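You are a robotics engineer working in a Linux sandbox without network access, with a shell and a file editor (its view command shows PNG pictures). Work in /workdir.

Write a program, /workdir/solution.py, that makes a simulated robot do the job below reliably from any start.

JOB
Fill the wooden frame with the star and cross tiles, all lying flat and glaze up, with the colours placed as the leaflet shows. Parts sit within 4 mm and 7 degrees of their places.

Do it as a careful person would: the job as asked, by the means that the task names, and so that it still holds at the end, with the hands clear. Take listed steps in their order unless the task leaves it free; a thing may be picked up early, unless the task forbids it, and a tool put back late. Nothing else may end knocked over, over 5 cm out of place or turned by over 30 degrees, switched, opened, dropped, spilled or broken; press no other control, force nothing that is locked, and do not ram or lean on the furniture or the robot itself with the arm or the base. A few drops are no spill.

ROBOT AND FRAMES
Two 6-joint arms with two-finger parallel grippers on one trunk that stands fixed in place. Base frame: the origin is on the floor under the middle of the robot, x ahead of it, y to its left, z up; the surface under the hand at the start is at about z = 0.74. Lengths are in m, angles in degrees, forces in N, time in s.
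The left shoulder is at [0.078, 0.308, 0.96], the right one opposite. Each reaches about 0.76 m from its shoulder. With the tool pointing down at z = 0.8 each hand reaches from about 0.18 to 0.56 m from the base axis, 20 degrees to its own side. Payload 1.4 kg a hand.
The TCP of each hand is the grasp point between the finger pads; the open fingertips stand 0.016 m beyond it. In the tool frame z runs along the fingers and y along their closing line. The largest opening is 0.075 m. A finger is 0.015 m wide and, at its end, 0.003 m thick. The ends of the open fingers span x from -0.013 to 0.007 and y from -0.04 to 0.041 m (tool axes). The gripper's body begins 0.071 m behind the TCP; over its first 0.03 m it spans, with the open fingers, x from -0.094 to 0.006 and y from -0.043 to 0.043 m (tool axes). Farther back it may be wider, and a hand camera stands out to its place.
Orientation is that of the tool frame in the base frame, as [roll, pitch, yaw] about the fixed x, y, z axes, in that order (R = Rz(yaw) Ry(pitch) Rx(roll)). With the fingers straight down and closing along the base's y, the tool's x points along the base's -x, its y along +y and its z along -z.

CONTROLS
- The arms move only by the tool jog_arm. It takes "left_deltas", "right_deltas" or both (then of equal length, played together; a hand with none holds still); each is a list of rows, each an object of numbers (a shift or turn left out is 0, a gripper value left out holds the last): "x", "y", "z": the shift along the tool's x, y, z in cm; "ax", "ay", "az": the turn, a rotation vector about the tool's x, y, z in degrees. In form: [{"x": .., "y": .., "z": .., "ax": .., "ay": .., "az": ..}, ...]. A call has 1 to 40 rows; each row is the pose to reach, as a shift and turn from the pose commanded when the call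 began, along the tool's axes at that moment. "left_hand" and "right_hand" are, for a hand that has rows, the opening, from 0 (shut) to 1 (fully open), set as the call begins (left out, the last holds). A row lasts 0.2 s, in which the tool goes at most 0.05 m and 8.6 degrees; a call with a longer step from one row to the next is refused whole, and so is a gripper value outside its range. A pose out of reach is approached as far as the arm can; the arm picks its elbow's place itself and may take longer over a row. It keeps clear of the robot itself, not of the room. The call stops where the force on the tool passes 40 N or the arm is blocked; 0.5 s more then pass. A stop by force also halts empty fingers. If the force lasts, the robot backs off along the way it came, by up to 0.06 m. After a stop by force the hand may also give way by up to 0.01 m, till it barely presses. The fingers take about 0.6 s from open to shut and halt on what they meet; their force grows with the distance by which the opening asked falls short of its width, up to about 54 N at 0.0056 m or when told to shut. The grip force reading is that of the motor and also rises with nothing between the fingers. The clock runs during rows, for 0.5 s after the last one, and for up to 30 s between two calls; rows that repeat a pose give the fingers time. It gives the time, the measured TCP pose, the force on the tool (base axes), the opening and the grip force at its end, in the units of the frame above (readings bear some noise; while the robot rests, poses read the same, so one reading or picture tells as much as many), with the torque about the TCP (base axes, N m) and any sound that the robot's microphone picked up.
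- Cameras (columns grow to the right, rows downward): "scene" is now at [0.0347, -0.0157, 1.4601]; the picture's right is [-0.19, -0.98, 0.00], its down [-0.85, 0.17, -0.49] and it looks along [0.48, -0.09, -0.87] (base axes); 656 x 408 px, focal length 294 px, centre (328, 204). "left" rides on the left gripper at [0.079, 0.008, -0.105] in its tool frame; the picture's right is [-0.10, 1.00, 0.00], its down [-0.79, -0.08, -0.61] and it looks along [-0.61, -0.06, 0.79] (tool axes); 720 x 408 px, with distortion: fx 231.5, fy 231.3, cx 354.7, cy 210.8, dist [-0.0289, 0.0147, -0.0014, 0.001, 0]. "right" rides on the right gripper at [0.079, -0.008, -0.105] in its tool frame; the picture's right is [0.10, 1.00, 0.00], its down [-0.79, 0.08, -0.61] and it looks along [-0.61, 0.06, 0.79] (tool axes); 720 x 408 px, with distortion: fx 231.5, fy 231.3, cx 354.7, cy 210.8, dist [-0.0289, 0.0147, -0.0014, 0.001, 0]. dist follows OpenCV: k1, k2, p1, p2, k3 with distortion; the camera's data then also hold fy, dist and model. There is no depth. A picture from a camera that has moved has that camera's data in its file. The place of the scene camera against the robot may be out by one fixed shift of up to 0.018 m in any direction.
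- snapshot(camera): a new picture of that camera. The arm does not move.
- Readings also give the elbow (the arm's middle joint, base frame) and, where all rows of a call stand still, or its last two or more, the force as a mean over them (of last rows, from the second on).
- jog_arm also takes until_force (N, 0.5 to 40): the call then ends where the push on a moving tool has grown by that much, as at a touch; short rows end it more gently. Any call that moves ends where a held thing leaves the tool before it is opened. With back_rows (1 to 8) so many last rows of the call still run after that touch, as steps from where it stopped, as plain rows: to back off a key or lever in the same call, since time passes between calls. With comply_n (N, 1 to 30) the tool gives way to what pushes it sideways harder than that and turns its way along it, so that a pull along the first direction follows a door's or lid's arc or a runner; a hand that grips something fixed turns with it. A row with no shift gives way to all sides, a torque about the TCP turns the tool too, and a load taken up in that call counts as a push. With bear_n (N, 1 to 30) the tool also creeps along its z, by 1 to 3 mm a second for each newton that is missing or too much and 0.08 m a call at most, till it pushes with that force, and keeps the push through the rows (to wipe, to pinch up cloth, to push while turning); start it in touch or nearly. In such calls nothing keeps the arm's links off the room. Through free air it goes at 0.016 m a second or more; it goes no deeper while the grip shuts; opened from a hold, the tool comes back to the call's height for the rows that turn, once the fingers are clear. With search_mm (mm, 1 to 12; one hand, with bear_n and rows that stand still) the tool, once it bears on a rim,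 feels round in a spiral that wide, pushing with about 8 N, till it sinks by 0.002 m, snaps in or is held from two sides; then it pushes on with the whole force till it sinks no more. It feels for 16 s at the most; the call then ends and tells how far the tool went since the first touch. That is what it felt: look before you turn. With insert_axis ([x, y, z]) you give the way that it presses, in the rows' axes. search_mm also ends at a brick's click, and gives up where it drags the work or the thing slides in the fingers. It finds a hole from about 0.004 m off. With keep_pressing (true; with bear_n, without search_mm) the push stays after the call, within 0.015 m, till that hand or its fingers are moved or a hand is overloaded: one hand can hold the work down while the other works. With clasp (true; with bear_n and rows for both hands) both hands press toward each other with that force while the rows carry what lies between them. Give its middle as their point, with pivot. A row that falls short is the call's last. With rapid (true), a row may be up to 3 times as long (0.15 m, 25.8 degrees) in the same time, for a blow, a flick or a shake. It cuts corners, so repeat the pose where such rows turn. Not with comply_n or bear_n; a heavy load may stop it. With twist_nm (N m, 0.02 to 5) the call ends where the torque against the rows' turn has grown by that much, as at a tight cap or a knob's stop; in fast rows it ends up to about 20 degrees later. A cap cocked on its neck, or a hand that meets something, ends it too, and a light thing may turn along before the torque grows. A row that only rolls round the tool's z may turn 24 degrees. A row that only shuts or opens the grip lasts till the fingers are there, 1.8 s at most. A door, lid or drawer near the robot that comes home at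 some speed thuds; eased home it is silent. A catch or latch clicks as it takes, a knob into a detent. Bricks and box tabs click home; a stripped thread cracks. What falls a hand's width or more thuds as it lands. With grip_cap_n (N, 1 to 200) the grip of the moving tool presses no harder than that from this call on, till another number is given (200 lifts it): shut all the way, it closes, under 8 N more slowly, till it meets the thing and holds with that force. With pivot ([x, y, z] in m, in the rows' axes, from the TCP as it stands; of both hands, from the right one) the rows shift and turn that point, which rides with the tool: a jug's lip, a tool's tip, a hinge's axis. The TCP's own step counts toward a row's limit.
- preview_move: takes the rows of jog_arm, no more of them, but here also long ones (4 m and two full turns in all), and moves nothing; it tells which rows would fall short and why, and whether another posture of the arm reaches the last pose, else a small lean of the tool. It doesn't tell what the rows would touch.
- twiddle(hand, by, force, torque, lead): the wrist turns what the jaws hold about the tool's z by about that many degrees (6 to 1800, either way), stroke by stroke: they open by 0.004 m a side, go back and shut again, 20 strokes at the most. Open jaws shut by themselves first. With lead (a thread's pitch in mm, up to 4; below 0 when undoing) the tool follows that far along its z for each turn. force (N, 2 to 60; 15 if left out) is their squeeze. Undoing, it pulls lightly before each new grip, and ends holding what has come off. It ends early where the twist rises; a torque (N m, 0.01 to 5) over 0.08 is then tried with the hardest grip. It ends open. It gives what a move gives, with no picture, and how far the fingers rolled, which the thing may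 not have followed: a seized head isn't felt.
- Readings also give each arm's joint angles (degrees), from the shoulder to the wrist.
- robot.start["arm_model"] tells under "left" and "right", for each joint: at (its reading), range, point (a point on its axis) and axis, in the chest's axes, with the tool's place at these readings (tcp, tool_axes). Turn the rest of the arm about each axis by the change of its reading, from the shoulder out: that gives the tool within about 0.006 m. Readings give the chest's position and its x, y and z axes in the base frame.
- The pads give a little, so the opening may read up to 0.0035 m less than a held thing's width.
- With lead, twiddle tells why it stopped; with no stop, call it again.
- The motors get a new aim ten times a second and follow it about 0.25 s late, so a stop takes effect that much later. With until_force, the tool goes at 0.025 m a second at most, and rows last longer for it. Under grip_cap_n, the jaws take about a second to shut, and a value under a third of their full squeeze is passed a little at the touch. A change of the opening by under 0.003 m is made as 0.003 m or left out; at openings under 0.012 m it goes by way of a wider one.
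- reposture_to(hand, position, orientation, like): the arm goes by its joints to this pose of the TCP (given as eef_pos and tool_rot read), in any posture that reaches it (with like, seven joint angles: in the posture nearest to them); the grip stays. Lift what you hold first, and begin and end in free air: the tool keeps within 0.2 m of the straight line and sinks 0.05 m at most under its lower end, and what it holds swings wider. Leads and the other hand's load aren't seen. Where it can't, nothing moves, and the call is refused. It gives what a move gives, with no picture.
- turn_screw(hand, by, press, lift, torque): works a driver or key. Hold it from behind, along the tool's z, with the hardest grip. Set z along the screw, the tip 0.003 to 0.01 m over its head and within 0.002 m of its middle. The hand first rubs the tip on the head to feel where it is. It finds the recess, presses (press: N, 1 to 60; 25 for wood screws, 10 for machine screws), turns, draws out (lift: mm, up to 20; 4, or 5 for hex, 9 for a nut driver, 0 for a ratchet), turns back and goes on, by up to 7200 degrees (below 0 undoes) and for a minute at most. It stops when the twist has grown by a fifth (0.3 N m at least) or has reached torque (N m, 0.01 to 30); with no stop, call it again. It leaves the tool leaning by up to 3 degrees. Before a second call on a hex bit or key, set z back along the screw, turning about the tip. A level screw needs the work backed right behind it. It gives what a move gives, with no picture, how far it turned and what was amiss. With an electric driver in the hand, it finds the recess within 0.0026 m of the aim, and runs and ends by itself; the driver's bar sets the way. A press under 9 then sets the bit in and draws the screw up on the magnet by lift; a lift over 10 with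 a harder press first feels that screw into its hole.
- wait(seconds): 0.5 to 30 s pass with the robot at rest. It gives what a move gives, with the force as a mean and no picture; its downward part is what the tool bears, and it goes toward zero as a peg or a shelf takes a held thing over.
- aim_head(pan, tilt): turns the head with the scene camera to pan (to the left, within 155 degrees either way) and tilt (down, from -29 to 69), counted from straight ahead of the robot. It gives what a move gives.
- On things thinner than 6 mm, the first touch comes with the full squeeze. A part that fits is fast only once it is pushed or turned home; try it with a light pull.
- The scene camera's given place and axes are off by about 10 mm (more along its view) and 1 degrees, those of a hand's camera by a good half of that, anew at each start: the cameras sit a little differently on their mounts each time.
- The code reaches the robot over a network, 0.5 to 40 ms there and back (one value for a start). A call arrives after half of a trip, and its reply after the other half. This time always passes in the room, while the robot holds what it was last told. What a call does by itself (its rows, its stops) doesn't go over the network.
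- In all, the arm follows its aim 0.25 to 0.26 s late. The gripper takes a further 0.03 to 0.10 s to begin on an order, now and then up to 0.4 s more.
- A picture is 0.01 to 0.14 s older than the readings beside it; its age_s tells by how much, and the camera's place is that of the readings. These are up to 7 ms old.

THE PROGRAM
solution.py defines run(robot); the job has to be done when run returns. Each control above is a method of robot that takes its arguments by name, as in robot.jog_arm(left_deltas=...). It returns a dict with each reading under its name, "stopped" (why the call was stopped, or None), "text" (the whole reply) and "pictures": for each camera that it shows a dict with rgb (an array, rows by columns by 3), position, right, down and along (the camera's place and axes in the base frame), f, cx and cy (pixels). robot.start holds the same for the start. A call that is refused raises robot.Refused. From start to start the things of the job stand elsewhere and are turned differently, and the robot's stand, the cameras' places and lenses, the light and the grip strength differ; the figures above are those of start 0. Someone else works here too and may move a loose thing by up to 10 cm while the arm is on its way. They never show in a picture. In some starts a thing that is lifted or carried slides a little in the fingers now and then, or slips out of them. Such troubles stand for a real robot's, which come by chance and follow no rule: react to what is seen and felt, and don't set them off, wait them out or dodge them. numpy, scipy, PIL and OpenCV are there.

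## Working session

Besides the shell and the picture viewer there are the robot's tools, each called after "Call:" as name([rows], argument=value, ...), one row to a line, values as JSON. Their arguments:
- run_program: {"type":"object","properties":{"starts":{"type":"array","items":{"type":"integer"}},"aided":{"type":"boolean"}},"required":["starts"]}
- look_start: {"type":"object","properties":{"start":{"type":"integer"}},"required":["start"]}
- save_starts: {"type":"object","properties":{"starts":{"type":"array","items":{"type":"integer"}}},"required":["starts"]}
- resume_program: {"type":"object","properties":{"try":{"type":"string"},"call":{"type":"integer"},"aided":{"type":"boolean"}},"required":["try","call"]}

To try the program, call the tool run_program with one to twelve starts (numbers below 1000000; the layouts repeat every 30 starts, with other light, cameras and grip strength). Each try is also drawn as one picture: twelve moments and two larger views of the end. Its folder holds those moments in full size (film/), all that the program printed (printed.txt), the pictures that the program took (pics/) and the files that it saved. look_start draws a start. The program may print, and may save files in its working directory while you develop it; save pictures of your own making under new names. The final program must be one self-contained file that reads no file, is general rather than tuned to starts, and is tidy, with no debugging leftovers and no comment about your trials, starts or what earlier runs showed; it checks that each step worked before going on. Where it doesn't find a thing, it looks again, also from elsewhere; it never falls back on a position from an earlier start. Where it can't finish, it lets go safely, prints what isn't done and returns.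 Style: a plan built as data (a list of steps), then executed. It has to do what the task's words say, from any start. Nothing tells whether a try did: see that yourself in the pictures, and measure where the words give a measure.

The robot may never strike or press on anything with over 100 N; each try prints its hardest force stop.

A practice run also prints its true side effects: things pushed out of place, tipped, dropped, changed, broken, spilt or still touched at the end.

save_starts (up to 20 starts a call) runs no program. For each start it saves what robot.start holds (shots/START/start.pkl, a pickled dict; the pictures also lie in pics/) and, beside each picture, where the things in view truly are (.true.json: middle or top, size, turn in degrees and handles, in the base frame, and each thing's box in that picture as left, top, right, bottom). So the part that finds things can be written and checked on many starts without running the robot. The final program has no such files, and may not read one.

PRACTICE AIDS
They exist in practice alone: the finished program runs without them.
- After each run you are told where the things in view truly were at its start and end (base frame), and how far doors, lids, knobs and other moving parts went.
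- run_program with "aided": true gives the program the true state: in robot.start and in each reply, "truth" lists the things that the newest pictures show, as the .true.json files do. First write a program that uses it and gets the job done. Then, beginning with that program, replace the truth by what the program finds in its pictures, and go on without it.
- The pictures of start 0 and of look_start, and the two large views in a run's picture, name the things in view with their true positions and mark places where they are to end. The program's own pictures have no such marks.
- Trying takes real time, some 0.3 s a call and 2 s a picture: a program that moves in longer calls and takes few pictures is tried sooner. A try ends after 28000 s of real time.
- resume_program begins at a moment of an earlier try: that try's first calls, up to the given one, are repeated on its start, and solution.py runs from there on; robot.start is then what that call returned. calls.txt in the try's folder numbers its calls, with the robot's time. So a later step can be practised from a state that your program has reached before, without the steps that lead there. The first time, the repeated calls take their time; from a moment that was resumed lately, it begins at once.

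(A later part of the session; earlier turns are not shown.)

```bash
cd /workdir; cat src/c_arm.py src/d_plan.py; cat dev/debug.py dev/x6.py
```

```text
# ---------------------------------------------------------------- the arms

SHOULDER = {"left": np.array([0.06, 0.3, 0.96]), "right": np.array([0.06, -0.3, 0.96])}
UPPER_ARM, FOREARM, WRIST = 0.264, (0.245, 0.06), 0.074
HAND = np.array([0.044, 0, 0.1663])
DOWN = turn("y", np.pi)
JOINT_LOW = np.array([-120, -80, 34, -83, 20, -112]) * DEG
JOINT_HIGH = np.array([120, 110, 165, 83, 160, 112]) * DEG
FRICTION = np.array([0.42, 1.5, 0.55, 0.52, 0.72, 0.6]) * DEG      # by how much each joint trails its command
FAST, SLOW, CREEP = 36 * MM, 8 * MM, 3 * MM                         # steps from row to row
PLATFORM = 0.165                                                    # the hand has to stay ahead of this x
FULL_OPENING = 75 * MM
FINGERTIP = np.array([0, 0, 14.8 * MM])

# One finger in the tool's axes, y counted from its pad: its sections at the tip, at the knee and at the root.
FINGER = np.array([[(6.14, 2.33, 13.54), (6.14, 0, 13.54), (-6.59, 0, 15.11), (-6.59, 2.3, 15.11)],
                   [(7.16, 6.51, -14.44), (7.16, 0, -14.44), (-27.1, 0, -14.44), (-27.1, 5, -14.44)],
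                   [(7.86, 24.5, -59.0), (7.86, 0, -59.0), (-57.9, 0, -59.0), (-57.9, 10, -59.0)]]) * MM
HAND_BODY = np.vstack([raised(rectangle(8 * MM, 62 * MM), z) for z in (-61 * MM, -90 * MM)])
HAND_OUTLINE = np.vstack([HAND_BODY, *([(0.1, 0.03 * side, -0.11), (-0.095, 0.045 * side, -0.08)] for side in (1, -1))])


def fingers(opening):
    return [(FINGER + [0, opening / 2, 0]) * [1, side, 1] for side in (1, -1)]


def finger_edges(opening):
    lines = []
    for tip, knee, root in fingers(opening):
        lines += [(tip[0], knee[0]), (knee[0], (knee[0] + 2 * root[0]) / 3), (tip[2], (knee[2] + root[2]) / 2),
                  (tip[1], tip[2])]
    return along_lines(*zip(*lines), 2 * MM)


def hand_pose(x, y, z, yaw, tilt):
    """The tool pose with the fingertips at x, y, z; with a tilt above 0 they point ahead."""
    return planar(x, y, yaw, z) @ turn("y", -tilt) @ DOWN @ shift(*-FINGERTIP)


def forward(side, q):
    upper = shift(*SHOULDER[side]) @ turn("z", q[0]) @ shift(x=0.02) @ turn("y", q[1]) @ shift(z=UPPER_ARM)
    fore = turn("y", q[2] - np.pi / 2) @ shift(x=FOREARM[0], z=FOREARM[1]) @ turn("y", q[3] - np.pi / 2)
    return upper @ fore @ shift(z=-WRIST) @ turn("x", np.pi / 2 - q[4]) @ turn("z", -q[5]) @ DOWN @ shift(*HAND)


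def backward(side, pose):
    """The joint angles for a tool pose; beyond reach they are those of the straight arm."""
    x, y, z = apply(pose, -HAND) - SHOULDER[side]
    swing = np.arctan2(y, x)
    hand = turn("z", -swing) @ pose @ DOWN
    roll, pitch = np.arcsin(hand[1, 2]), np.arctan2(hand[0, 2], hand[2, 2])
    spin = heading(turn("x", roll) @ turn("y", -pitch) @ hand)
    out, up = np.hypot(x, y) - 0.02 + WRIST * np.sin(pitch), z + WRIST * np.cos(pitch)
    fore = norm(FOREARM)
    span = np.clip(np.hypot(out, up), 0.05, UPPER_ARM + fore - 1e-6)
    shoulder = np.pi / 2 - np.arctan2(up, out) - np.arccos((UPPER_ARM ** 2 + span ** 2 - fore ** 2) / (2 * UPPER_ARM * span))
    elbow = np.pi + np.arctan2(*FOREARM[::-1]) - np.arccos((UPPER_ARM ** 2 + fore ** 2 - span ** 2) / (2 * UPPER_ARM * fore))
    return np.array([swing, shoulder, elbow, np.pi + pitch - shoulder - elbow, np.pi / 2 + roll, -spin])


def carried(pose, motions):
    """Motions (columns of shift and turn) in the axes that pose maps to."""
    turns = pose[:3, :3] @ motions[3:]
    return np.vstack([pose[:3, :3] @ motions[:3] + np.cross(pose[:3, 3], turns.T).T, turns])


def between(a, b, step, swing):
    """Poses on the straight way from a to b, with b."""
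    motion = untwist(inv(a) @ b)
    count = int(max(norm(motion[:3]) / step, norm(motion[3:]) / swing)) + 1
    return [a @ twist(motion * k / count) for k in range(1, count + 1)]


def paced(side, orders, pace):
    """Tool poses through joint angles, slowing down toward the end: the faster the arm goes, the more it strays."""
    rows, left = [orders[-1]], 0.0
    for earlier in orders[-2::-1]:
        motion = untwist(inv(forward(side, earlier)) @ forward(side, rows[-1]))
        gap = max(norm(motion[:3]), 0.3 * norm(motion[3:]))
        while gap > 0:
            step = min(pace, 0.45 * left + pace / 4)
            step = gap if gap < 1.3 * step else step
            rows.append(rows[-1] + (earlier - rows[-1]) * step / gap)
            gap, left = gap - step, left + step
    return [forward(side, q) for q in rows[-2::-1]]


class Arm:
    """One arm with its camera. It learns its joints' friction and the error of their readings as it works."""

    def __init__(self, robot, side):
        self.robot, self.side = robot, side
        self.friction = FRICTION
        self.bias = np.zeros(6)                             # the lead that the command needs besides, as for a load
        self.error = np.zeros(6)                            # true joint angles less those read
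        self.doubt = np.zeros((6, 6))                       # the covariance of that
        self.base = np.eye(4)                               # the shift that makes both arms agree on places
        self.mounts = []                                    # the camera's place on the tool, as the robot gives it
        self.camera = None                                  # and as found from the fingers
        self.note(robot.start)
        self.synchronise()

    @property
    def tool(self):
        return self.base @ forward(self.side, self.joints + self.error)

    def angles(self, pose):
        """The joint angles, as they will read, for a true tool pose."""
        return backward(self.side, inv(self.base) @ pose) - self.error

    def strain(self, pose):
        """How awkward a tool pose is to work in; infinite where it is out of reach."""
        nearest, _, lowest = apply(pose, HAND_OUTLINE).min(0)
        if nearest < PLATFORM + self.base[0, 3] or lowest < TRAY + THICK + 8 * MM or lean(pose @ DOWN) > 50 * DEG:
            return np.inf
        room = np.inf
        for height in (0, 50 * MM):
            q = self.angles(lifted(pose, height))
            if (room := min(room, (q - JOINT_LOW).min(), (JOINT_HIGH - q).min())) < 0:
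                return np.inf
        return (12 * DEG / (room + 4 * DEG)) ** 2 + 0.3 * q[5] ** 2

    def note(self, reply):
        turned = Rotation.from_euler("xyz", reply[self.side + "_tool_rot"], degrees=True)
        self.read = rigid(turned.as_matrix(), reply[self.side + "_eef_pos"])
        self.joints = backward(self.side, self.read)
        self.opening = reply[self.side + "_opening"]

    def synchronise(self):
        """Makes the commanded pose, which rows count from, a known one."""
        self.aim = self.read
        angles = Rotation.from_matrix(self.aim[:3, :3]).as_euler("xyz", degrees=True)
        self.note(self.robot.reposture_to(hand=self.side, position=self.aim[:3, 3].tolist(), orientation=angles.tolist()))

    def motions(self):
        """The tool's motion, in its own axes, for each joint."""
        q, back = self.joints + self.error, inv(self.tool) @ self.base
        return np.transpose([untwist(back @ forward(self.side, q + 1e-5 * one)) / 1e-5 for one in np.eye(6)])

    def command(self, poses, opening=None):
        rows = []
        for last, pose in zip([self.aim, *poses], poses):
            rows += between(last, pose, 0.048, 8.4 * DEG)
        for start in range(0, len(rows), 40):
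            motions = [untwist(inv(self.aim) @ row) * np.repeat([100, 1 / DEG], 3) for row in rows[start:start + 40]]
            order = {self.side + "_deltas": [dict(zip(("x", "y", "z", "ax", "ay", "az"), m.tolist())) for m in motions]}
            if opening is not None:
                order[self.side + "_hand"] = float(np.clip(opening / FULL_OPENING, 0, 1))
            reply = self.robot.jog_arm(**order)
            self.note(reply)
            self.aim = rows[start:start + 40][-1]
            if reply["stopped"] or "out of reach" in reply["text"]:
                self.synchronise()
                return False
        return True

    def follow(self, path, pace, opening=None, rest=2, learn=True):
        """Runs through joint angles (as read), each joint's command leading by its friction."""
        start = reached = self.joints
        if pace == FAST:
            self.bias, learn = self.bias / 2, False
        orders, way = [backward(self.side, self.aim)], np.zeros(6)
        hold = np.maximum(self.friction - 0.6 * DEG, 0)
        idle = np.clip(orders[0] - start - self.bias, -hold, hold)
        for q in path:
            moving = abs(q - reached) > 0.03 * DEG
            way = np.where(moving, np.sign(q - reached), way)
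            lead = self.bias + np.where(way, way * self.friction, idle)
            if len(orders) == 1 and pace < FAST:
                orders.append(reached + lead)
            reached = np.where(moving, q, reached)
            orders.append(reached + lead)
        done = self.command(paced(self.side, orders, pace) + [forward(self.side, orders[-1])] * rest, opening)
        moved = self.joints - start
        self.doubt = self.doubt + np.diag(np.minimum(abs(moved), 0.2 * DEG) + 0.015 * abs(moved) + 0.03 * DEG) ** 2
        if done and learn and rest:
            way = np.where(way, way, np.sign(moved) * (abs(moved) > 0.15 * DEG))
            surprise = abs(way) * (orders[-1] - self.joints - self.bias - way * self.friction)
            self.bias = np.clip(self.bias + 0.5 * surprise, -2 * DEG, 2 * DEG)
            self.friction = np.clip(self.friction + 0.06 * way * surprise, 0.6 * FRICTION, 1.5 * FRICTION)
        return done

    def go(self, *goals, pace=FAST, **options):
        """Takes the tool along straight lines through the goals."""
        poses = []
        for last, goal in zip([self.tool, *goals], goals):
            poses += between(last, goal, 0.04, 7.5 * DEG)
        return self.follow([np.clip(self.angles(pose), JOINT_LOW - 3 * DEG, JOINT_HIGH + 2 * DEG) for pose in poses], pace, **options)

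    def nudge(self, goal, point, slack, **options):
        """A small move of a point of the tool, made by as few of the heavy joints as the slack in height allows."""
        here = shift(*apply(self.tool, point))
        wanted = untwist(inv(here) @ goal @ inv(self.tool) @ here)
        motions = carried(inv(here) @ self.tool, self.motions())
        weights = 1 / np.array([0.2 * MM, 0.2 * MM, slack, 1.2 * DEG, 1.2 * DEG, 0.3 * DEG])
        for joints in ([3, 4, 5], [0, 3, 4, 5], [1, 3, 4, 5], [0, 1, 3, 4, 5], [0, 1, 2, 3, 4, 5]):
            step = np.zeros(6)
            step[joints] = np.linalg.lstsq(motions[:, joints] * weights[:, None], wanted * weights, rcond=None)[0]
            if abs((motions @ step - wanted) * weights).max() < 1:
                break
        return self.follow([self.joints + step], CREEP if norm(wanted[:3]) < 20 * MM else SLOW, **options)

    def haul(self, goal):
        """Moves the tool against a load, keeping half the lead that its command has now."""
        lead = (backward(self.side, self.aim) - self.joints) / 2
        path = [self.angles(pose) + lead for pose in between(self.tool, goal, 0.02, 5 * DEG)]
        self.command([forward(self.side, q) for q in path + path[-1:] * 2])
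        self.doubt = self.doubt + np.eye(6) * (0.5 * DEG) ** 2

    def grip(self, opening):
        """Sets the fingers, with the arm at rest."""
        self.command([self.aim] * 4, opening)

    def relax(self):
        """Takes the push out of the command."""
        self.follow([self.joints], SLOW, rest=3, learn=False)

    def picture(self):
        view = View(self.robot.snapshot(camera=self.side)["pictures"][self.side])
        self.mounts.append(untwist(inv(self.read) @ view.pose))
        self.given = twist(np.median(self.mounts, 0))
        self.joints = backward(self.side, view.pose @ inv(self.given))
        return view

    def calibrate(self):
        """Finds the camera's true place on the hand from the fingers' outline; tells whether that worked."""
        freedom, scores = np.diag([4 * MM, 4 * MM, 6 * MM, 0.4 * DEG, 0.4 * DEG, 0.4 * DEG]), []
        for opening in (45 * MM, FULL_OPENING):
            self.grip(opening)
            view = self.picture()
            camera = self.camera if scores else self.given
            found = best_fit(view, finger_edges(self.opening), inv(camera), carried(camera, freedom), 40, 0.85)
            self.camera, freedom = inv(found.pose), freedom @ np.linalg.cholesky(found.spread)
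            scores.append(found.score)
        spread = np.linalg.solve(self.motions(), loose(5, 5, 5, 3, 3))
        self.doubt = spread @ spread.T
        return min(scores) > 0.65

    def look(self):
        view = self.picture()
        view.pose = self.tool @ self.camera
        for finger in fingers(self.opening):
            for part in (finger[:2], finger[1:]):
                view.cover(apply(inv(self.camera), part.reshape(-1, 3)), 2)
        view.cover(apply(inv(self.camera), HAND_BODY), 4)
        return view

    def freedom(self, pose, own):
        """What a part at this pose may seem to do: its own freedom, and the doubt about the arm."""
        return np.hstack([own, -carried(inv(pose) @ self.tool, self.motions() @ np.linalg.cholesky(self.doubt))])

    def accept(self, view, found):
        """Takes over what a fit tells about the arm, and gives the part's pose."""
        root = np.linalg.cholesky(self.doubt)
        self.error = self.error + root @ found.amounts[-6:]
        self.doubt = root @ found.spread[-6:, -6:] @ root.T
        view.pose = self.tool @ self.camera
        return view.pose @ found.pose


# ---------------------------------------------------------------- choosing grips and places

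GRIP_DEPTH = 4.5 * MM
PAD_LIP = 2.3 * MM      # the fingers touch things this far below their outline
TILTS = np.arange(0, 46, 5) * DEG

# Where the fingertips take each kind of tile (x, y and heading in its axes), its width there, the grip's drawback and
# its steepest tilt: tilted fingers ride up out of a notch.
GRIPS = {"star": [(planar(0, 0, (22.5 + 45 * k) * DEG), 55 * MM, 0, 40 * DEG) for k in range(8)],
         "cross": [(planar(0, 0, (45 + 90 * k) * DEG), 45 * MM, 0, 20 * DEG) for k in range(4)]
         + [(turn("z", 90 * k * DEG) @ shift(-19 * MM), 18 * MM, 1.5, 45 * DEG) for k in range(4)],
         "half": [(planar(15.9 * MM, 0, yaw * DEG), 31 * MM, 0, 40 * DEG) for yaw in (90, -90)]
         + [(planar(19.5 * MM, 0, yaw * DEG), 18 * MM, drawback, 40 * DEG) for yaw, drawback in ((0, 0.5), (180, 4))]
         + [(planar(MM, 0, yaw * DEG), 61 * MM, 4, 20 * DEG) for yaw in (0, 180)]}


def grip_pose(tilt):
    """The tool pose whose pads reach GRIP_DEPTH below the origin and are centred on it at its height."""
    pose = hand_pose(0, 0, 0, 0, tilt)
    tip, knee = apply(pose, FINGER[0, 1:3]), apply(pose, FINGER[1, 1:3])
    sunk = tip[:, 2].min() + GRIP_DEPTH
    section = tip + (knee - tip) * ((sunk - tip[:, 2]) / (knee - tip)[:, 2])[:, None]
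    return shift(-section[:, 0].mean(), 0, -sunk) @ pose
< truncated lines 286-342 >
...its slot, away from the neighbouring slots that are still empty."""
    away = sum((slot[:3, 3] - other[:3, 3] for other in empty if apart(slot, other) < 1.5 * S), np.zeros(3))
    return shift(*1.1 * MM * away / max(norm(away), MM)) @ slot


def distances(free, cell):
    """How far each cell is from the nearest one that is not free; below 0 within those."""
    outside, inside = (cv2.distanceTransform(np.pad(cells.astype(np.uint8), 1), cv2.DIST_L2, 5) for cells in (free, ~free))
    return (outside - inside)[1:-1, 1:-1] * cell


def leeway(shape, kind, slot):
    """The small shift from its slot at which a tile has the most room to come down."""
    room = distances(shape.map < RIM - MM, shape.CELL)
    outline = apply(slot, around(OUTLINE[kind], 1.5 * MM)[:, :3])
    shifts = ground_grid((0, 0), 2.5 * MM, 0.25 * MM, 0).reshape(-1, 3)
    tight = np.maximum(3 * MM - shape.sample(room, outline + shifts[:, None], 0), 0)
    return shifts[np.argmin((tight ** 2).mean(1) + 0.03 * (shifts ** 2).sum(1))]


class Cloth:
    """The free part of the table, as the scene camera shows it."""
    CELL = 4 * MM

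    def __init__(self, view, frame):
        self.grid = ground_grid((0.48, 0), (0.36, 0.68), self.CELL, TABLE)
        pixels = view.pixels(self.grid)
        colours = np.log(np.maximum(cv2.blur(view.colours(pixels), (3, 3)), 0) + 10)
        beside = (abs(apply(inv(frame), self.grid)[..., :2]) - OUTER).max(2)
        colours -= np.median(colours[(beside > 0.01) & (beside < 0.03)], 0)
        shown = view.shows(pixels)
        bare = shown & (colours.std(2) < 0.04) & (colours.mean(2) > -0.7)
        view.cover(apply(inv(view.pose) @ frame, np.vstack([raised(rectangle(*OUTER), z) for z in (0, TABLE - FRAME_TOP)])), 3)
        self.bare, self.bare_without_frame = (distances(cv2.medianBlur(free.astype(np.uint8), 3) > 0, self.CELL)
                                              for free in (bare, bare | shown & ~view.shows(pixels)))

    def room(self, layer, points):
        cells = ((points - self.grid[0, 0])[:, :2] / self.CELL).round().astype(int)
        return layer[tuple(np.clip(cells, 0, np.array(layer.shape) - 1).T)]


def awkwardness(frame):
    """How far a pose of the frame is from that in which both arms work best."""
    return ((frame[0, 3] - 0.34) / 0.025) ** 2 + (frame[1, 3] / 0.06) ** 2 + ((heading(frame) + 8 * DEG) / (18 * DEG)) ** 2


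def wall_grips(shape):
    """Tool poses, in the frame's axes, that pinch a wall where no tile is in the way; each with its drawback."""
    x, y = np.add(OUTER, INNER) / 2
    places = [planar(side * x, k * S, np.pi / 2) for side in (1, -1) for k in (0, 1, -1)]
    places += [planar(k * S / 2, side * y, 0) for side in (1, -1) for k in (0, -1)]
    grips = [(place @ planar(0, 0, yaw, RIM - MM) @ grip_pose(tilt), (tilt / (20 * DEG)) ** 2 + (place[1, 3] / (40 * MM)) ** 2)
             for place in places for yaw in (0, np.pi) for tilt in TILTS[:-1]]
    return [grip for grip in grips if headroom(shape, grip[0], 36 * MM, MM) > 0]


def drag_path(start, goal):
    """Poses of the frame on its way to a goal; it leaves the gap between the trays before it moves sideways."""
    (dx, dy), swing = goal[:2, 3] - start[:2, 3], heading(goal) - heading(start)
    return [planar(start[0, 3] + dx * t, start[1, 3] + dy * t ** 3, heading(start) + swing * min(1, 1.5 * t), FRAME_TOP)
            for t in (0.2, 0.45, 0.7, 0.85, 1)]


def work_place(cloth, frame):
    """The handiest pose to which the frame can be slid over bare cloth."""
    rim = around(raised(rectangle(*OUTER)), 15 * MM)[:, :3]

    def cost(goal):
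        rooms = [cloth.room(cloth.bare_without_frame, apply(pose, rim)).min() for pose in drag_path(frame, goal)]
        return awkwardness(goal) + (np.maximum(14 * MM - np.array(rooms), 0) ** 2).sum() / (7 * MM) ** 2

    return min((planar(x, frame[1, 3] + y, yaw * DEG, FRAME_TOP) for x in np.arange(0.325, 0.44, 0.015)
                for y in np.arange(-0.14, 0.141, 0.01) for yaw in (-16, -8, 0, 8)), key=cost)


# ======== development hooks (not part of the final program)
import time as _time, pickle as _pickle, functools as _ft, os as _os, traceback as _tb
np.set_printoptions(precision=1,suppress=True,linewidth=220,floatmode='fixed')
_notes=open('notes.txt','w');_LOG=[];_FITS=[];_N=[0];_last={}
def say(*a): print(*a,file=_notes,flush=True)
def six(m): return np.asarray(m)/np.repeat([MM,DEG],3)
def pl(p): return '(%.0f %.0f %.1f %.1f)'%(p[0,3]*1e3,p[1,3]*1e3,p[2,3]*1e3,heading(p)/DEG)
class _Rec:
    def __init__(s,robot): s.robot=robot;s.start=robot.start;s.Refused=robot.Refused;_LOG.append(('start',{},{k:v for k,v in dict(robot.start).items() if k!='pictures'}))
    def __getattr__(s,name):
        def call(**kw):
            _N[0]+=1
            try: r=getattr(s.robot,name)(**kw)
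            except s.Refused as e: say(_N[0],'!!! REFUSED',name,e);_LOG.append(('refused',kw,{}));raise
            d=dict(r)
            if 'pictures' in d: d['pictures']={c:{k:v for k,v in p.items() if k!='rgb'} for c,p in d['pictures'].items()}
            _LOG.append((name,kw,d));_last.update(d)
            if d.get('stopped') or 'out of reach' in d.get('text',''): say(_N[0],'!!!',d.get('stopped'),[l for l in d['text'].split('\n') if 'reach' in l])
            extra=[l for l in d.get('text','').split('\n') if any(w in l for w in('sound','heard','thud','click','slip','left the','microphone'))]
            if extra: say(_N[0],'!!! text',extra)
            return r
        return call
def _hook(cls,name,after=None,before=None):
    f=getattr(cls,name,None)
    if f is None: return
    @_ft.wraps(f)
    def g(s,*a,**k):
        c=before(s,*a,**k) if before else None
        try: r=f(s,*a,**k)
        except Trouble as e:
            if not getattr(e,'said',0):
                say(_N[0],'TROUBLE in',name,e,'sc %.2f'%_last['bf'].score if 'bf' in _last else '');e.said=1
                if 'bf' in _last: _keep('bad',_last['bf'])
            raise
        if after: after(s,r,c,*a,**k)
        return r
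    setattr(cls,name,g)
_fit=fit
def fit(view,edges,*a,**k): r=_fit(view,edges,*a,**k);r.edges=edges;r.view=view;_last['all']=_last.get('all',[])[-60:]+[r];return r
_bf=best_fit
def best_fit(*a,**k): _last['bf']=_bf(*a,**k);_last['bfs']=_last.get('bfs',[])[-5:]+[_last['bf']];return _last['bf']
def _keep(kind,f,**more):
    arm=_last.get('arm');_FITS.append(dict(n=_last.get('shot'),kind=kind,pose=f.pose,score=f.score,edges=f.edges.astype(np.float16),**more,**(dict(side=arm.side,op=arm.opening,cam=arm.camera,tool=arm.tool) if arm else {})))
def _find(pose): return min(_last['all'],key=lambda f:abs(f.pose-pose).max())
def _pic(s,r,c): _last['arm']=s;_last['shot']=_N[0]
_hook(Arm,'picture',_pic)
def _fol(s,r,c,path,*a,**k):
    if a[0]<FAST and k.get('rest',2):
        e=apply(forward(s.side,s.joints),FINGERTIP)-apply(forward(s.side,path[-1]),FINGERTIP);cs,sn=np.cos(s.joints[0]),np.sin(s.joints[0])
        say(_N[0],'   move',s.side[0],'%.0f'%(a[0]*1e3),'want',(path[-1]-c)/DEG,'err',(s.joints-path[-1])/DEG,'rtz',np.array([cs*e[0]+sn*e[1],cs*e[1]-sn*e[0],e[2]])*1e3,'bias',s.bias/DEG)
VERBOSE=False
_hook(Arm,'follow',_fol,lambda s,*a,**k:s.joints.copy())
_hook(Arm,'calibrate',lambda s,r,c:say(_N[0],'CALIBRATE',s.side,r,six(untwist(inv(s.given)@s.camera)),'sc %.2f'%_last['bf'].score))
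def _acc(s,r,c,view,found): _last['fit']=found
_hook(Arm,'accept',_acc)
def _truth(slot,tile):
    T=_last.get('truth') or [];fr=[t for t in T if t['name']=='tile frame']
    name={'half':'half cross tile','cross':'cross tile'}.get(tile.kind,tile.colour+' star tile');ys=[t for t in T if t['name']==name]
    if not fr or not ys: return None
    f=planar(*fr[0]['centre'][:2],wrap((fr[0]['yaw']+90)*DEG,np.pi),FRAME_TOP)@slot@shift(15.9*MM*(tile.kind=='half'))
    y=min(ys,key=lambda t:norm(t['centre']-f[:3,3]));return np.r_[apply(inv(f),np.array(y['centre'])+[0,0,.0085])*1e3,y['tilt']]
def _true(slot,tile,t):
    r=_truth(slot,tile);return '' if r is None else ' %s%s'%(t,r)
def _sc(): return 'sc %.2f seen %.2f'%(_last['fit'].score,_last['fit'].seen)
def _frame(s,r,c,arm,*a,**k):
    t='';_keep('frame',_last['fit'],laid=[(t.kind,t.colour,t.pose) for t in s.laid])
    if _last.get('slot') is not None and s.held:
        off=inv(s.frame@_last['slot'])@arm.tool@s.held.pose;t='OFF %s miss %.1f'%(six(untwist(off)),sideways(off,s.held.kind)*1e3)+_true(_last['slot'],s.held,'T')
    say(_N[0],' frame',pl(s.frame),'b(%.0f %.0f)'%tuple(arm.base[:2,3]*1e3),_sc(),'dq',arm.error/DEG,t)
_hook(Job,'see_frame',_frame)
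def _tile(s,r,c,arm,view,tile,*a,**k):
    t='';_keep('tile',_last['fit'],tile=(tile.kind,tile.colour))
    if _last.get('grasp') is not None: t='OFF %s'%six(untwist(inv(tile.pose)@arm.tool@inv(_last['grasp'].pose)))
    say(_N[0],' tile',pl(tile.pose),_sc(),'dq',arm.error/DEG,t)
_hook(Job,'see_tile',_tile)
def _held(s,r,c,arm,*a,**k):
    f=_find(inv(arm.camera)@s.held.pose);_keep('held',f,tile=(s.held.kind,s.held.colour))
    say(_N[0],' held',six(untwist(_last['grasp'].pose@s.held.pose)),'sc %.2f seen %.2f op %.1f'%(f.score,f.seen,arm.opening*1e3),'SLID' if f is _last['bf'] else '')
_hook(Job,'see_held',_held)
def _pick(s,tile,grasp,*a,**k):
    _last['grasp']=grasp;_last['slot']=None
    say(_N[0],'GRAB',grasp.arm.side,tile.kind,tile.colour,pl(tile.pose),'tilt %.0f w %.0f op %.0f cost %.1f'%(grasp.tilt/DEG,grasp.width*1e3,grasp.opening*1e3,grasp.cost))
_hook(Job,'grab',None,_pick)
def _ins(s,arm,slot,*a,**k): _last['slot']=slot;say(_N[0],'INSERT',pl(slot),'aside',leeway(s.shape,s.held.kind,slot)[:2]*1e3,'q',(arm.angles(s.frame@slot@inv(s.held.pose))/DEG).round().astype(int))
_hook(Job,'enter',None,_ins)
_hook(Job,'seat',None,lambda s,arm,slot:say(_N[0],'SEAT lowest %.1f'%(s.lowest(arm,slot)*1e3),'snug',(inv(slot)@snug(slot,[slot_pose(*e[2:]) for e in s.unlaid()]))[:2,3]*1e3))
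_seated=seated
def seated(view,obstacles,tile):
    f=_seated(view,obstacles,tile);_last['ev'].append('%.2f%s%s'%(merit(f)-FLAT[tile.kind],'' if glaze(view,tile.kind,f.pose) in (tile.colour,'unclear') else 'n','' if f.seen>.7 else '?'))
    _FITS.append(dict(n=view.n,kind='laid',pose=f.pose,score=f.score,edges=f.edges.astype(np.float16),tile=(tile.kind,tile.colour),slot=tile.slot,cam=view.pose,true=_truth(tile.slot,tile)));return f
def _lk(s,r,c): r.n=_N[0];_LOOKS[_N[0]]=dict(base=s.base,error=s.error,doubt=s.doubt,camera=s.camera,joints=s.joints,side=s.side,frame=_last['job'].frame)
_LOOKS={};_hook(Arm,'look',_lk);_hook(Job,'park',None,lambda s,*a:_last.update(job=s))
def _chk(s,r,c,tile,views,*a):
    t=_truth(tile.slot,tile);ok=None if t is None else abs(t[2])<1.5 and t[3]<3 and norm(t[:2])<6
    say(_N[0],' check' if r and ok is not False and len(_last['ev'])<2 or (a and not r and not ok) else 'CHECK' if not r or ok is False or len(_last['ev'])>3 else ' check',tile.kind,pl(tile.slot),r,' '.join(_last['ev']),six(untwist(inv(tile.slot)@tile.pose))[[0,1,5]],_true(tile.slot,tile,'T'),'WRONG' if ok is not None and ok!=r else '')
_hook(Job,'check',_chk,lambda s,*a:_last.update(ev=[]))
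def _near(job,tile):
    T=_last.get('truth') or [];fr=[t for t in T if t['name']=='tile frame']
    name={'half':'half cross tile','cross':'cross tile'}.get(tile.kind,tile.colour+' star tile');ys=[t for t in T if t['name']==name]
    if not ys: return ''
    f=planar(*fr[0]['centre'][:2],wrap((fr[0]['yaw']+90)*DEG,np.pi),FRAME_TOP)@inv(job.frame) if fr and job.near_frame(tile.pose,BESIDE) else np.eye(4)
    c=apply(f@tile.pose,np.array([15.9*MM*(tile.kind=='half'),0,-8.5*MM]));y=min(ys,key=lambda t:norm(t['centre']-c))
    return 'err %s tilt %.0f true %.0f'%((c-y['centre'])*1e3,lean(tile.pose)/DEG,y['tilt'])
_tri=triangulate
def triangulate(views,obstacles,tile):
    r=list(_tri(views,obstacles,tile));sc,pose=max(r,key=first,default=(0,tile.pose));say(_N[0],'TRIANGULATE' if sc>.4 else ' triangulate',tile.kind,tile.colour,'%.2f'%sc,pl(pose),'lean %.0f'%(lean(pose)/DEG))
    for v in views: _FITS.append(dict(n=v.n,kind='bad',pose=inv(v.pose)@pose,score=sc,edges=tile_shape(tile.kind,tile.colour).edges(inv(v.pose)@pose).astype(np.float16)))
    return r
_hook(Job,'look_about',None,lambda s,x,y:say(_N[0],'LOOK %.0f %.0f'%(x*1e3,y*1e3),'missing',dict(s.missing()) if len(s.missing())<3 else ''))
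def _res(s,tile): say(_N[0],'RESCUE',tile.kind,tile.colour,pl(tile.pose),_near(s,tile))
_hook(Job,'rescue',None,_res)
_hook(Job,'spot',lambda s,r,c,*a,**k:say(_N[0],' spot',len(s.tiles),' '.join(t.kind[0]+t.colour[0]+pl(t.pose) for t in s.tiles)))
_hook(Job,'shove',None,lambda s,p,w:say(_N[0],'SHOVE',p*1e3,w*1e3))
_hook(Job,'set_down',None,lambda s,arm,rest,*a,**k:say(_N[0],'SET DOWN',pl(rest)))
_hook(Job,'survey',lambda s,r,c,*a,**k:say(_N[0],'SURVEY',pl(s.frame)))
_hook(Job,'direct_route',lambda s,r,c,*a,**k:say(_N[0],'ROUTE %.1f'%r[0]))
_hook(Job,'detour',lambda s,r,c,*a,**k:say(_N[0],'DETOUR %.1f'%r[0]))
for _n in ('travel','approach','pull_frame','drag','find_tiles','recover','lay','steer','confirm','hunt','pick','get_ready','inspect'): _hook(Job,_n)
_wp=work_place
def work_place(*a): r=_wp(*a);say(_N[0],'WORK PLACE',pl(r));return r
_run=run
def run(robot):
    t=_time.time()
    try: _run(_Rec(robot))
    except Exception: say(_tb.format_exc());raise
    finally:
        say('END real time %.0f'%(_time.time()-t),'clock',_last.get('clock'),'calls',_N[0]);_pickle.dump((_LOG,_FITS),open('log.pkl','wb'));_pickle.dump(_LOOKS,open('looks.pkl','wb'))

# ---- fault injection: tiles are let go beside their slots, or on the way
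_inj=np.random.default_rng();_hit=set()
_enter,_seat=Job.enter,Job.seat
def enter(s,arm,slot):
    key=tuple(slot[:2,3].round(3));u=_inj.uniform() if key not in _hit else 1;s.injected=u<P_BESIDE
    _hit.add(key)
    if P_BESIDE<u<P_BESIDE+DROP:
        f=_inj.uniform(0,1.25);goal=s.carry(arm,slot,THICK+25*MM);a,b=[lifted(p,max(0,TRAVEL-apply(p,FINGERTIP)[2])) for p in (arm.tool,goal)]
        at=a@twist(untwist(inv(a)@b)*min(f,1))
        say(_N[0],'INJECT drop',s.held.kind,s.held.colour,'%.2f'%f,pl(at))
        arm.go(a,at,rest=0);arm.go(a@twist(untwist(inv(a)@b)*min(f+.04,1)),opening=arm.opening+8*MM,rest=3);arm.grip(0)
        raise Trouble('dropped')
    if not s.injected: return _enter(s,arm,slot)
    _last['slot']=slot
    for k in range(200):
        a=_inj.uniform(0,6.3);r=_inj.uniform(3.5,5.5)*MM;place=slot@planar(r*np.cos(a),r*np.sin(a),_inj.normal()*3*DEG)
        if (s.shape.heights(apply(place,inset(OUTLINE[s.held.kind][:,:2],2*MM)@np.eye(2,3)))[:,0]>-9*MM).any(): break
    say(_N[0],'INJECT',s.held.kind,pl(slot),six(untwist(inv(slot)@place)))
    s.travel(arm,s.carry(arm,place,THICK+25*MM));s.place_held(arm,place)
    arm.go(s.carry(arm,place,THICK+5*MM),pace=SLOW);s.place_held(arm,place);s.ease(arm,place,THICK+1*MM);s.place_held(arm,place)
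def seat(s,arm,slot):
    if not s.injected: return _seat(s,arm,slot)
    tile=replace(s.held,pose=slot,slot=slot);s.let_go(arm);return tile
Job.enter,Job.seat=enter,seat
P_BESIDE,DROP=.15,.2
```

```bash
cd /workdir; sed -n 24,86p src/d_plan.py; ls runs | tail -15; cat dev/n.sh dev/s.sh dev/replay.py dev/t40.py
```

```text
    section = tip + (knee - tip) * ((sunk - tip[:, 2]) / (knee - tip)[:, 2])[:, None]
    return shift(-section[:, 0].mean(), 0, -sunk) @ pose


@cache
def fingertips(opening, margin):
    """Points on the ends of both fingers, grown by a margin."""
    points = []
    for side in (1, -1):
        for share in (0, 0.15, 0.3, 0.5):
            section = (1 - share) * FINGER[0] + share * FINGER[1] + margin * np.array([(1, 1, 0), (1, 0, 0), (-1, 0, 0), (-1, 1, 0)])
            section = (section + [0, opening / 2, 0]) * [1, side, 1]
            points += [section, around(section, 3 * MM)[:, :3]]
    return np.vstack(points)


def headroom(obstacles, pose, opening, margin):
    """How far the fingers can sink from a tool pose before they meet an obstacle."""
    points = apply(pose, fingertips(round(opening, 3), margin))
    return (points[:, 2] - obstacles.heights(points)[:, 0]).min() - PAD_LIP


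@dataclass
class Grasp:
    arm: Arm
    pose: np.ndarray        # of the tool, in the tile's axes
    tilt: float
    width: float            # of the tile between the pads
    opening: float          # with which the fingers come down
    cost: float


@cache
def all_grasps(arms, kind):
    return [Grasp(arm, place @ grip_pose(tilt), tilt, width, width + 20 * MM, drawback + ((tilt - 8 * DEG) / (25 * DEG)) ** 2)
            for arm in arms for place, width, drawback, steepest in GRIPS[kind] for tilt in TILTS if tilt < steepest + DEG]


def pickups(arms, tile, obstacles):
    """The grasps that reach a tile with the fingers clear of its neighbours."""
    for grasp in all_grasps(arms, tile.kind):
        pose = tile.pose @ grasp.pose
        cost = grasp.cost + grasp.arm.strain(pose)
        for spare, margin, drawback in ((20, 4, 0), (14, 3, 0.5), (9, 2, 2), (6, 1, 6), (4, 0, 12)) if cost < np.inf else ():
            opening = min(grasp.width + spare * MM, FULL_OPENING)
            if min(headroom(obstacles, pose, gap, margin * MM) for gap in (opening, grasp.width + 3 * MM)) > 0:
                yield replace(grasp, opening=opening, cost=cost + drawback)
                break


def insertion(grasp, kind, frame, slot):
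    """The cost of setting a tile into a slot with a grasp, and the best of the tile's like turns for that."""
    turned = [slot @ turn("z", spin) for spin in np.arange(0, 6.2, SYMMETRY[kind])]
    costs = [2 * grasp.arm.strain(frame @ pose @ grasp.pose) for pose in turned]
    return min(costs) + (grasp.tilt / (11 * DEG)) ** 2, turned[np.argmin(costs)]


def snug(slot, empty):
    """Where a tile is best left: a little off its slot, away from the neighbouring slots that are still empty."""
    away = sum((slot[:3, 3] - other[:3, 3] for other in empty if apart(slot, other) < 1.5 * S), np.zeros(3))
    return shift(*1.1 * MM * away / max(norm(away), MM)) @ slot


026_start23
026_start28
026_start7
027_start30
027_start33
027_start36
027_start39
027_start41
027_start42
027_start44
027_start45
027_start47
027_start48
027_start49
027_start50
#!/bin/bash
# n.sh run [from to]: compact notes
f=$(ls -d /workdir/runs/$1*|head -1)/notes.txt
if [ -z "$2" ]; then grep -v '^[0-9]*  ' $f; else awk -v a=$2 -v b=$3 '$1>=a&&$1<=b' $f | sed 's/ dq \[[^]]*\]//; s/  */ /g; s/\[ /[/g' | cut -c1-${4:-170}; fi
#!/bin/bash
# s.sh run: the unusual events of each start
for d in /workdir/runs/$1*; do echo "== $(basename $d) looks $(grep -c ' LOOK' $d/notes.txt) $(tail -1 $d/notes.txt)"; grep -v '^[0-9]*  ' $d/notes.txt | grep -v "ROUTE\|SEAT\|INSERT\|SURVEY\|CALIB\|text\|WORK\|GRAB\|LOOK\|^END\|DETOUR\|SET DOWN" | sed 's/  */ /g' | cut -c1-${2:-120} | head -${3:-25}; done
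exec(open('/workdir/dev/lib.py').read())
class FakeRobot:
    def __init__(s,start): s.start=start
    def reposture_to(s,**k): return s.start
def state(L,n):
    return [l[2] for l in L[:n+1] if 'left_tool_rot' in l[2]][-1]
def arm_at(L,F,P,n):
    """the arm as it was at snapshot n, with the view"""
    side='left' if 'left' in P[n] else 'right'
    a=Arm(FakeRobot(state(L,n)),side);f=[f for f in F if f.get('side')==side and f['n']<=n and f.get('cam') is not None and 'tool' in f][-1]
    b=Arm(FakeRobot(state(L,f['n'])),side);a.error=backward(side,f['tool'])-b.joints;a.camera=f['cam']
    sp=np.linalg.solve(a.motions(),loose(2,2,2,.7,.7));a.doubt=sp@sp.T
    v=load(P[n]);a.picture=lambda:v;return a,a.look()
def truths(L,n):
    out=[]
    for t in L[n][2].get('truth') or []:
        if 'star' in t['name']: out.append(('star',t['name'].split()[0],t))
        elif 'cross' in t['name']: out.append(('half' if 'half' in t['name'] else 'cross','teal',t))
    return out
def job_for(arm,frame):
    j=Job.__new__(Job);j.frame=frame;j.tiles=[];j.laid=[];j.shape=EMPTY_FRAME;j.setbacks=0;j.arms=(arm,);return j
exec(open('/workdir/dev/replay.py').read())
L,F,P=runlog(sys.argv[1])
for n in map(int,sys.argv[2].split(',')):
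    arm,v=arm_at(L,F,P,n);mid=np.array(eval(sys.argv[3]))*MM;kind=sys.argv[4]
    grid=ground_grid(mid,.2,1.5*MM,TRAY+THICK);j=job_for(arm,planar(0,0,0))
    for k,pose in enumerate(search(v,tile_shape(kind,'white' if kind=='star' else 'teal').top,grid,all_yaws(kind),40)):
        if apart(pose,shift(*mid))<.035:
            there=inv(v.pose)@pose;c=glaze(v,kind,there);col='teal' if kind!='star' else c or 'unclear'
            f=best_fit(v,tile_shape(kind,col).edges(there),there,arm.freedom(pose,loose(5,5,4,0,5)),0)
            print(n,k,(pose[:2,3]*1e3).round(),round(heading(pose)/DEG),c,glaze(v,kind,f.pose),'%.2f %.2f'%(merit(f),f.seen))
```

```bash
cd /workdir; dev/n.sh 027_start49 575 622 260 | grep -v " move"; echo; dev/n.sh 027_start33 148 158 260| grep -v " move"; echo; dev/n.sh 027_start36 305 315 260| grep -v " move"
```

```text
575 held [-0.3 1.8 -0.3 0.1 -0.4 -0.7] sc 0.60 seen 0.76 op 29.5 
575 frame (355 -23 775.0 -10.3) b(7 4) sc 0.72 seen 0.53 OFF [-0.7 0.4 11.4 -0.3 0.1 -0.3] miss 0.9 T[-0.8 -1.2 13.5 2.0]
575 SEAT lowest 7.8 snug [0.0 0.0]
577 held [-0.4 0.7 -0.3 2.1 -1.0 -0.5] sc 0.60 seen 0.77 op 29.8 
577 frame (355 -23 775.0 -10.1) b(7 3) sc 0.73 seen 0.53 OFF [-1.4 -2.0 7.0 1.2 -0.4 -0.0] miss 2.2 T[-1.6 -2.3 9.5 2.0]
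579 held [-0.4 0.8 -0.3 1.8 -1.1 -0.3] sc 0.57 seen 0.76 op 29.8 
579 frame (355 -23 775.0 -10.1) b(6 3) sc 0.72 seen 0.54 OFF [-1.3 -1.9 7.3 -0.1 -0.0 0.2] miss 2.4 T[-1.5 -3.3 9.5 2.0]
581 held [-0.3 1.4 -0.3 0.8 -0.8 -0.8] sc 0.56 seen 0.76 op 29.5 
581 frame (355 -23 775.0 -10.1) b(7 4) sc 0.73 seen 0.53 OFF [0.7 2.1 11.5 -0.0 0.0 -0.3] miss 2.3 T[0.8 1.2 13.5 2.0]
583 held [-0.4 1.0 -0.3 1.7 -1.1 -0.1] sc 0.63 seen 0.76 op 29.5 
583 frame (355 -23 775.0 -10.0) b(7 3) sc 0.72 seen 0.53 OFF [-0.0 0.4 8.3 0.5 -0.2 0.4] miss 0.8 T[0.2 -1.0 10.5 2.0]
587 frame (355 -23 775.0 -9.9) b(7 4) sc 0.71 seen 0.65 
587 check half (-64 32 0.0 0.0) True 0.19 [-0.2 1.8 0.2] T[-0.8 -1.2 -0.5 0.0] 
587 ROUTE 1.2
589 spot 1 ht(597 -408 761.6 -169.4)
589 TROUBLE in approach things have changed about the tile sc 0.37
593 ROUTE 6.7
595 spot 1 ht(604 -413 764.1 -171.1)
595 TROUBLE in approach things have changed about the tile sc 0.14
599 SHOVE [-32.1 -1.5 0.0] [32.1 32.1 0.0]
603 frame (355 -23 775.0 -9.0) b(-0 -10) sc 0.61 seen 0.78 
605 frame (355 -23 775.0 -8.7) b(-1 -9) sc 0.61 seen 0.73 
608 ROUTE 9.2
612 spot 1 ht(606 -415 764.4 -172.8)
612 TROUBLE in approach things have changed about the tile sc 0.12
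619 SURVEY (355 -23 775.0 -8.7)
619 WORK PLACE (355 -33 775.0 -8.0)
619 SHOVE [-32.3 -1.2 0.0] [32.1 32.1 0.0]
622 frame (355 -23 775.0 -9.7) b(7 3) sc 0.63 seen 0.66 

150 frame (358 10 775.0 -8.2) b(-6 -9) sc 0.78 seen 0.59 
150 check half (64 32 0.0 180.0) True 0.31 [0.2 1.9 -0.6] T[0.8 0.8 -0.5 0.0] 
150 ROUTE 1.6
153 spot 13 ht(377 -335 758.6 -11.3) ht(440 -400 756.3 173.1) ht(457 -200 764.0 -96.7) ht(461 -300 765.4 -172.0) ht(372 -205 761.4 2.9) sw(505 390 763.2 10.4) sy(502 300 763.0 23.1) sb(421 393 760.2 17.0) sy(416 305 763.4 36.0) sw(496 214 763.2 4.2) sb(413 216
153 TROUBLE in approach things have changed about the tile sc 0.08
157 ROUTE 2.1

306 frame (369 5 775.0 -3.6) b(15 -9) sc 0.63 seen 0.80 
308 frame (369 5 775.0 -4.1) b(15 -9) sc 0.64 seen 0.79 
308 check half (0 -96 0.0 90.0) True 0.05 0.01 0.15 [-0.6 1.9 0.7] T[0.8 3.1 -0.5 0.0] 
308 ROUTE 7.1
310 spot 7 ct(662 -248 762.7 82.5) ht(573 -300 763.3 -167.5) sy(554 324 761.2 27.2) sw(552 411 762.8 14.5) sb(470 413 757.5 21.7) ht(541 -393 757.7 178.0) ct(653 275 759.1 20.4)
310 TROUBLE in approach things have changed about the tile sc 0.08
314 ROUTE 8.4
```

```bash
cd /workdir; for x in "33 153" "36 310" "47 219" "47 530" "48 331"; do set -- $x; echo "== $1 $2"; awk -v n=$2 '$1<=n+8 && / spot /' runs/027_start$1/notes.txt | tail -4 | cut -c1-420; awk -v n=$2 '$1>=n && /GRAB/' runs/027_start$1/notes.txt | head -1; done
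```

```text
== 33 153
115  spot 14 sw(505 390 763.2 10.4) sy(502 300 763.0 23.1) sb(421 393 760.2 17.0) sy(416 305 763.4 36.0) ht(368 -388 764.9 -9.1) ht(380 -308 763.4 68.9) ht(462 -300 771.9 -171.2) ht(456 -200 766.7 -96.3) ht(451 -389 769.5 173.7) ht(372 -206 762.5 4.1) sw(496 214 763.2 4.2) sb(413 216 759.6 41.9) ct(548 -251 768.4 79.9) ct(602 252 759.7 17.0)
119  spot 14 ht(457 -200 764.0 -96.7) ht(376 -308 763.5 67.6) ht(461 -300 765.4 -172.0) ht(364 -389 761.4 -10.3) ht(372 -205 761.4 2.9) sw(505 390 763.2 10.4) sy(502 300 763.0 23.1) sb(421 393 760.2 17.0) sy(416 305 763.4 36.0) ht(451 -389 769.5 173.7) sw(496 214 763.2 4.2) sb(413 216 759.6 41.9) ct(548 -251 768.4 79.9) ct(602 252 759.7 17.0)
153  spot 13 ht(377 -335 758.6 -11.3) ht(440 -400 756.3 173.1) ht(457 -200 764.0 -96.7) ht(461 -300 765.4 -172.0) ht(372 -205 761.4 2.9) sw(505 390 763.2 10.4) sy(502 300 763.0 23.1) sb(421 393 760.2 17.0) sy(416 305 763.4 36.0) sw(496 214 763.2 4.2) sb(413 216 759.6 41.9) ct(548 -251 768.4 79.9) ct(602 252 759.7 17.0)
159  spot 13 ht(453 -309 757.2 -171.3) ht(358 -211 761.7 3.8) ht(444 -205 760.5 -96.3) ht(375 -326 764.1 -11.0) ht(440 -400 756.3 173.1) sw(505 390 763.2 10.4) sy(502 300 763.0 23.1) sb(421 393 760.2 17.0) sy(416 305 763.4 36.0) sw(496 214 763.2 4.2) sb(413 216 759.6 41.9) ct(548 -251 768.4 79.9) ct(602 252 759.7 17.0)
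159 GRAB right half teal (358 -211 761.7 3.8) tilt 0 w 31 op 51 cost 1.0
== 36 310
250  spot 9 sy(554 324 761.2 27.2) sb(470 232 759.5 0.9) sw(552 411 762.8 14.5) sb(470 413 757.5 21.7) ht(556 -314 757.2 -168.1) ct(643 -262 757.9 82.0) ht(541 -393 757.7 178.0) ht(458 -216 761.1 8.6) ct(653 275 759.1 20.4)
285  spot 8 ht(546 -304 757.9 -165.8) ht(442 -216 761.6 8.9) sy(554 324 761.2 27.2) sw(552 411 762.8 14.5) sb(470 413 757.5 21.7) ct(643 -262 757.9 82.0) ht(541 -393 757.7 178.0) ct(653 275 759.1 20.4)
310  spot 7 ct(662 -248 762.7 82.5) ht(573 -300 763.3 -167.5) sy(554 324 761.2 27.2) sw(552 411 762.8 14.5) sb(470 413 757.5 21.7) ht(541 -393 757.7 178.0) ct(653 275 759.1 20.4)
318  spot 7 ct(645 277 759.2 20.7) ct(662 -248 762.7 82.5) ht(573 -300 763.3 -167.5) sy(554 324 761.2 27.2) sw(552 411 762.8 14.5) sb(470 413 757.5 21.7) ht(541 -393 757.7 178.0)
318 GRAB left cross teal (645 277 759.2 20.7) tilt 25 w 18 op 38 cost 2.3
== 47 219
182  spot 16 sw(467 123 764.9 -1.0) sw(492 300 765.5 5.1) sy(397 221 760.3 31.5) sb(407 312 764.7 12.7) sb(384 130 760.1 37.2) sy(480 211 764.6 18.2) ht(375 -363 758.3 6.2) ct(560 -402 754.8 81.4) ht(473 -453 753.2 -168.7) ht(471 -561 756.6 176.6) ct(570 161 761.0 13.2) su(692 530 764.1 -0.7) su(599 527 771.9 -1.6) su(634 502 760.8 26.7) su(496 530 760.0 2.5) su(475 557 750.2 -3.1)
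219  spot 14 sy(472 224 758.6 19.1) sw(467 123 764.9 -1.0) sb(407 312 764.7 12.7) sb(384 130 760.1 37.2) ht(375 -363 758.3 6.2) ct(560 -402 754.8 81.4) ht(473 -453 753.2 -168.7) ht(471 -561 756.6 176.6) ct(570 161 761.0 13.2) su(692 530 764.1 -0.7) su(599 527 771.9 -1.6) su(634 502 760.8 26.7) su(496 530 760.0 2.5) su(475 557 750.2 -3.1)
225  spot 15 sw(476 313 759.9 6.4) sw(457 137 757.7 0.6) sb(395 322 755.1 13.5) sb(375 143 752.4 38.5) sy(469 224 756.8 19.5) ht(375 -363 758.3 6.2) ct(560 -402 754.8 81.4) ht(473 -453 753.2 -168.7) ht(471 -561 756.6 176.6) ct(570 161 761.0 13.2) su(692 530 764.1 -0.7) su(599 527 771.9 -1.6) su(634 502 760.8 26.7) su(496 530 760.0 2.5) su(475 557 750.2 -3.1)
227  spot 15 sw(484 311 763.3 6.5) sy(475 221 761.4 19.3) sw(457 137 757.7 0.6) sb(395 322 755.1 13.5) sb(375 143 752.4 38.5) ht(375 -363 758.3 6.2) ct(560 -402 754.8 81.4) ht(473 -453 753.2 -168.7) ht(471 -561 756.6 176.6) ct(570 161 761.0 13.2) su(692 530 764.1 -0.7) su(599 527 771.9 -1.6) su(634 502 760.8 26.7) su(496 530 760.0 2.5) su(475 557 750.2 -3.1)
227 GRAB left star white (484 311 763.3 6.5) tilt 15 w 55 op 75 cost 0.2
== 47 530
495  spot 10 sw(460 132 764.6 -0.2) sy(476 218 765.0 20.7) ht(461 -439 758.8 -167.6) ht(454 -531 756.6 176.9) ht(471 -561 756.6 176.6) su(692 530 764.1 -0.7) su(599 527 771.9 -1.6) su(634 502 760.8 26.7) su(496 530 760.0 2.5) su(475 557 750.2 -3.1)
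530  spot 8 ht(461 -439 758.8 -167.6) ht(454 -531 756.6 176.9) ht(471 -561 756.6 176.6) su(692 530 764.1 -0.7) su(599 527 771.9 -1.6) su(634 502 760.8 26.7) su(496 530 760.0 2.5) su(475 557 750.2 -3.1)
536  spot 9 sy(458 227 756.4 20.5) ht(461 -439 758.8 -167.6) ht(454 -531 756.6 176.9) ht(471 -561 756.6 176.6) su(692 530 764.1 -0.7) su(599 527 771.9 -1.6) su(634 502 760.8 26.7) su(496 530 760.0 2.5) su(475 557 750.2 -3.1)
538  spot 9 sy(465 228 761.7 21.7) ht(461 -439 758.8 -167.6) ht(454 -531 756.6 176.9) ht(471 -561 756.6 176.6) su(692 530 764.1 -0.7) su(599 527 771.9 -1.6) su(634 502 760.8 26.7) su(496 530 760.0 2.5) su(475 557 750.2 -3.1)
538 GRAB left star yellow (465 228 761.7 21.7) tilt 15 w 55 op 75 cost 0.5
== 48 331
302  spot 6 ct(542 -349 759.9 80.5) ht(456 -394 762.7 -169.7) sw(465 162 761.1 8.9) sy(464 251 759.1 28.0) sb(380 324 759.9 21.8) ct(573 196 760.9 21.3)
331  spot 5 ct(617 274 762.5 28.1) ht(456 -394 762.7 -169.7) sw(465 162 761.1 8.9) sy(464 251 759.1 28.0) sb(380 324 759.9 21.8)
337  spot 5 sw(465 158 762.8 8.5) ct(612 276 764.0 27.8) sy(460 247 766.6 26.7) ht(456 -394 762.7 -169.7) sb(380 324 759.9 21.8)
339  spot 5 sw(463 160 761.1 8.7) sy(461 248 759.9 28.2) ct(609 278 762.2 28.7) ht(456 -394 762.7 -169.7) sb(380 324 759.9 21.8)
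431 GRAB left cross teal (623 282 762.3 29.3) tilt 25 w 18 op 38 cost 2.4
```

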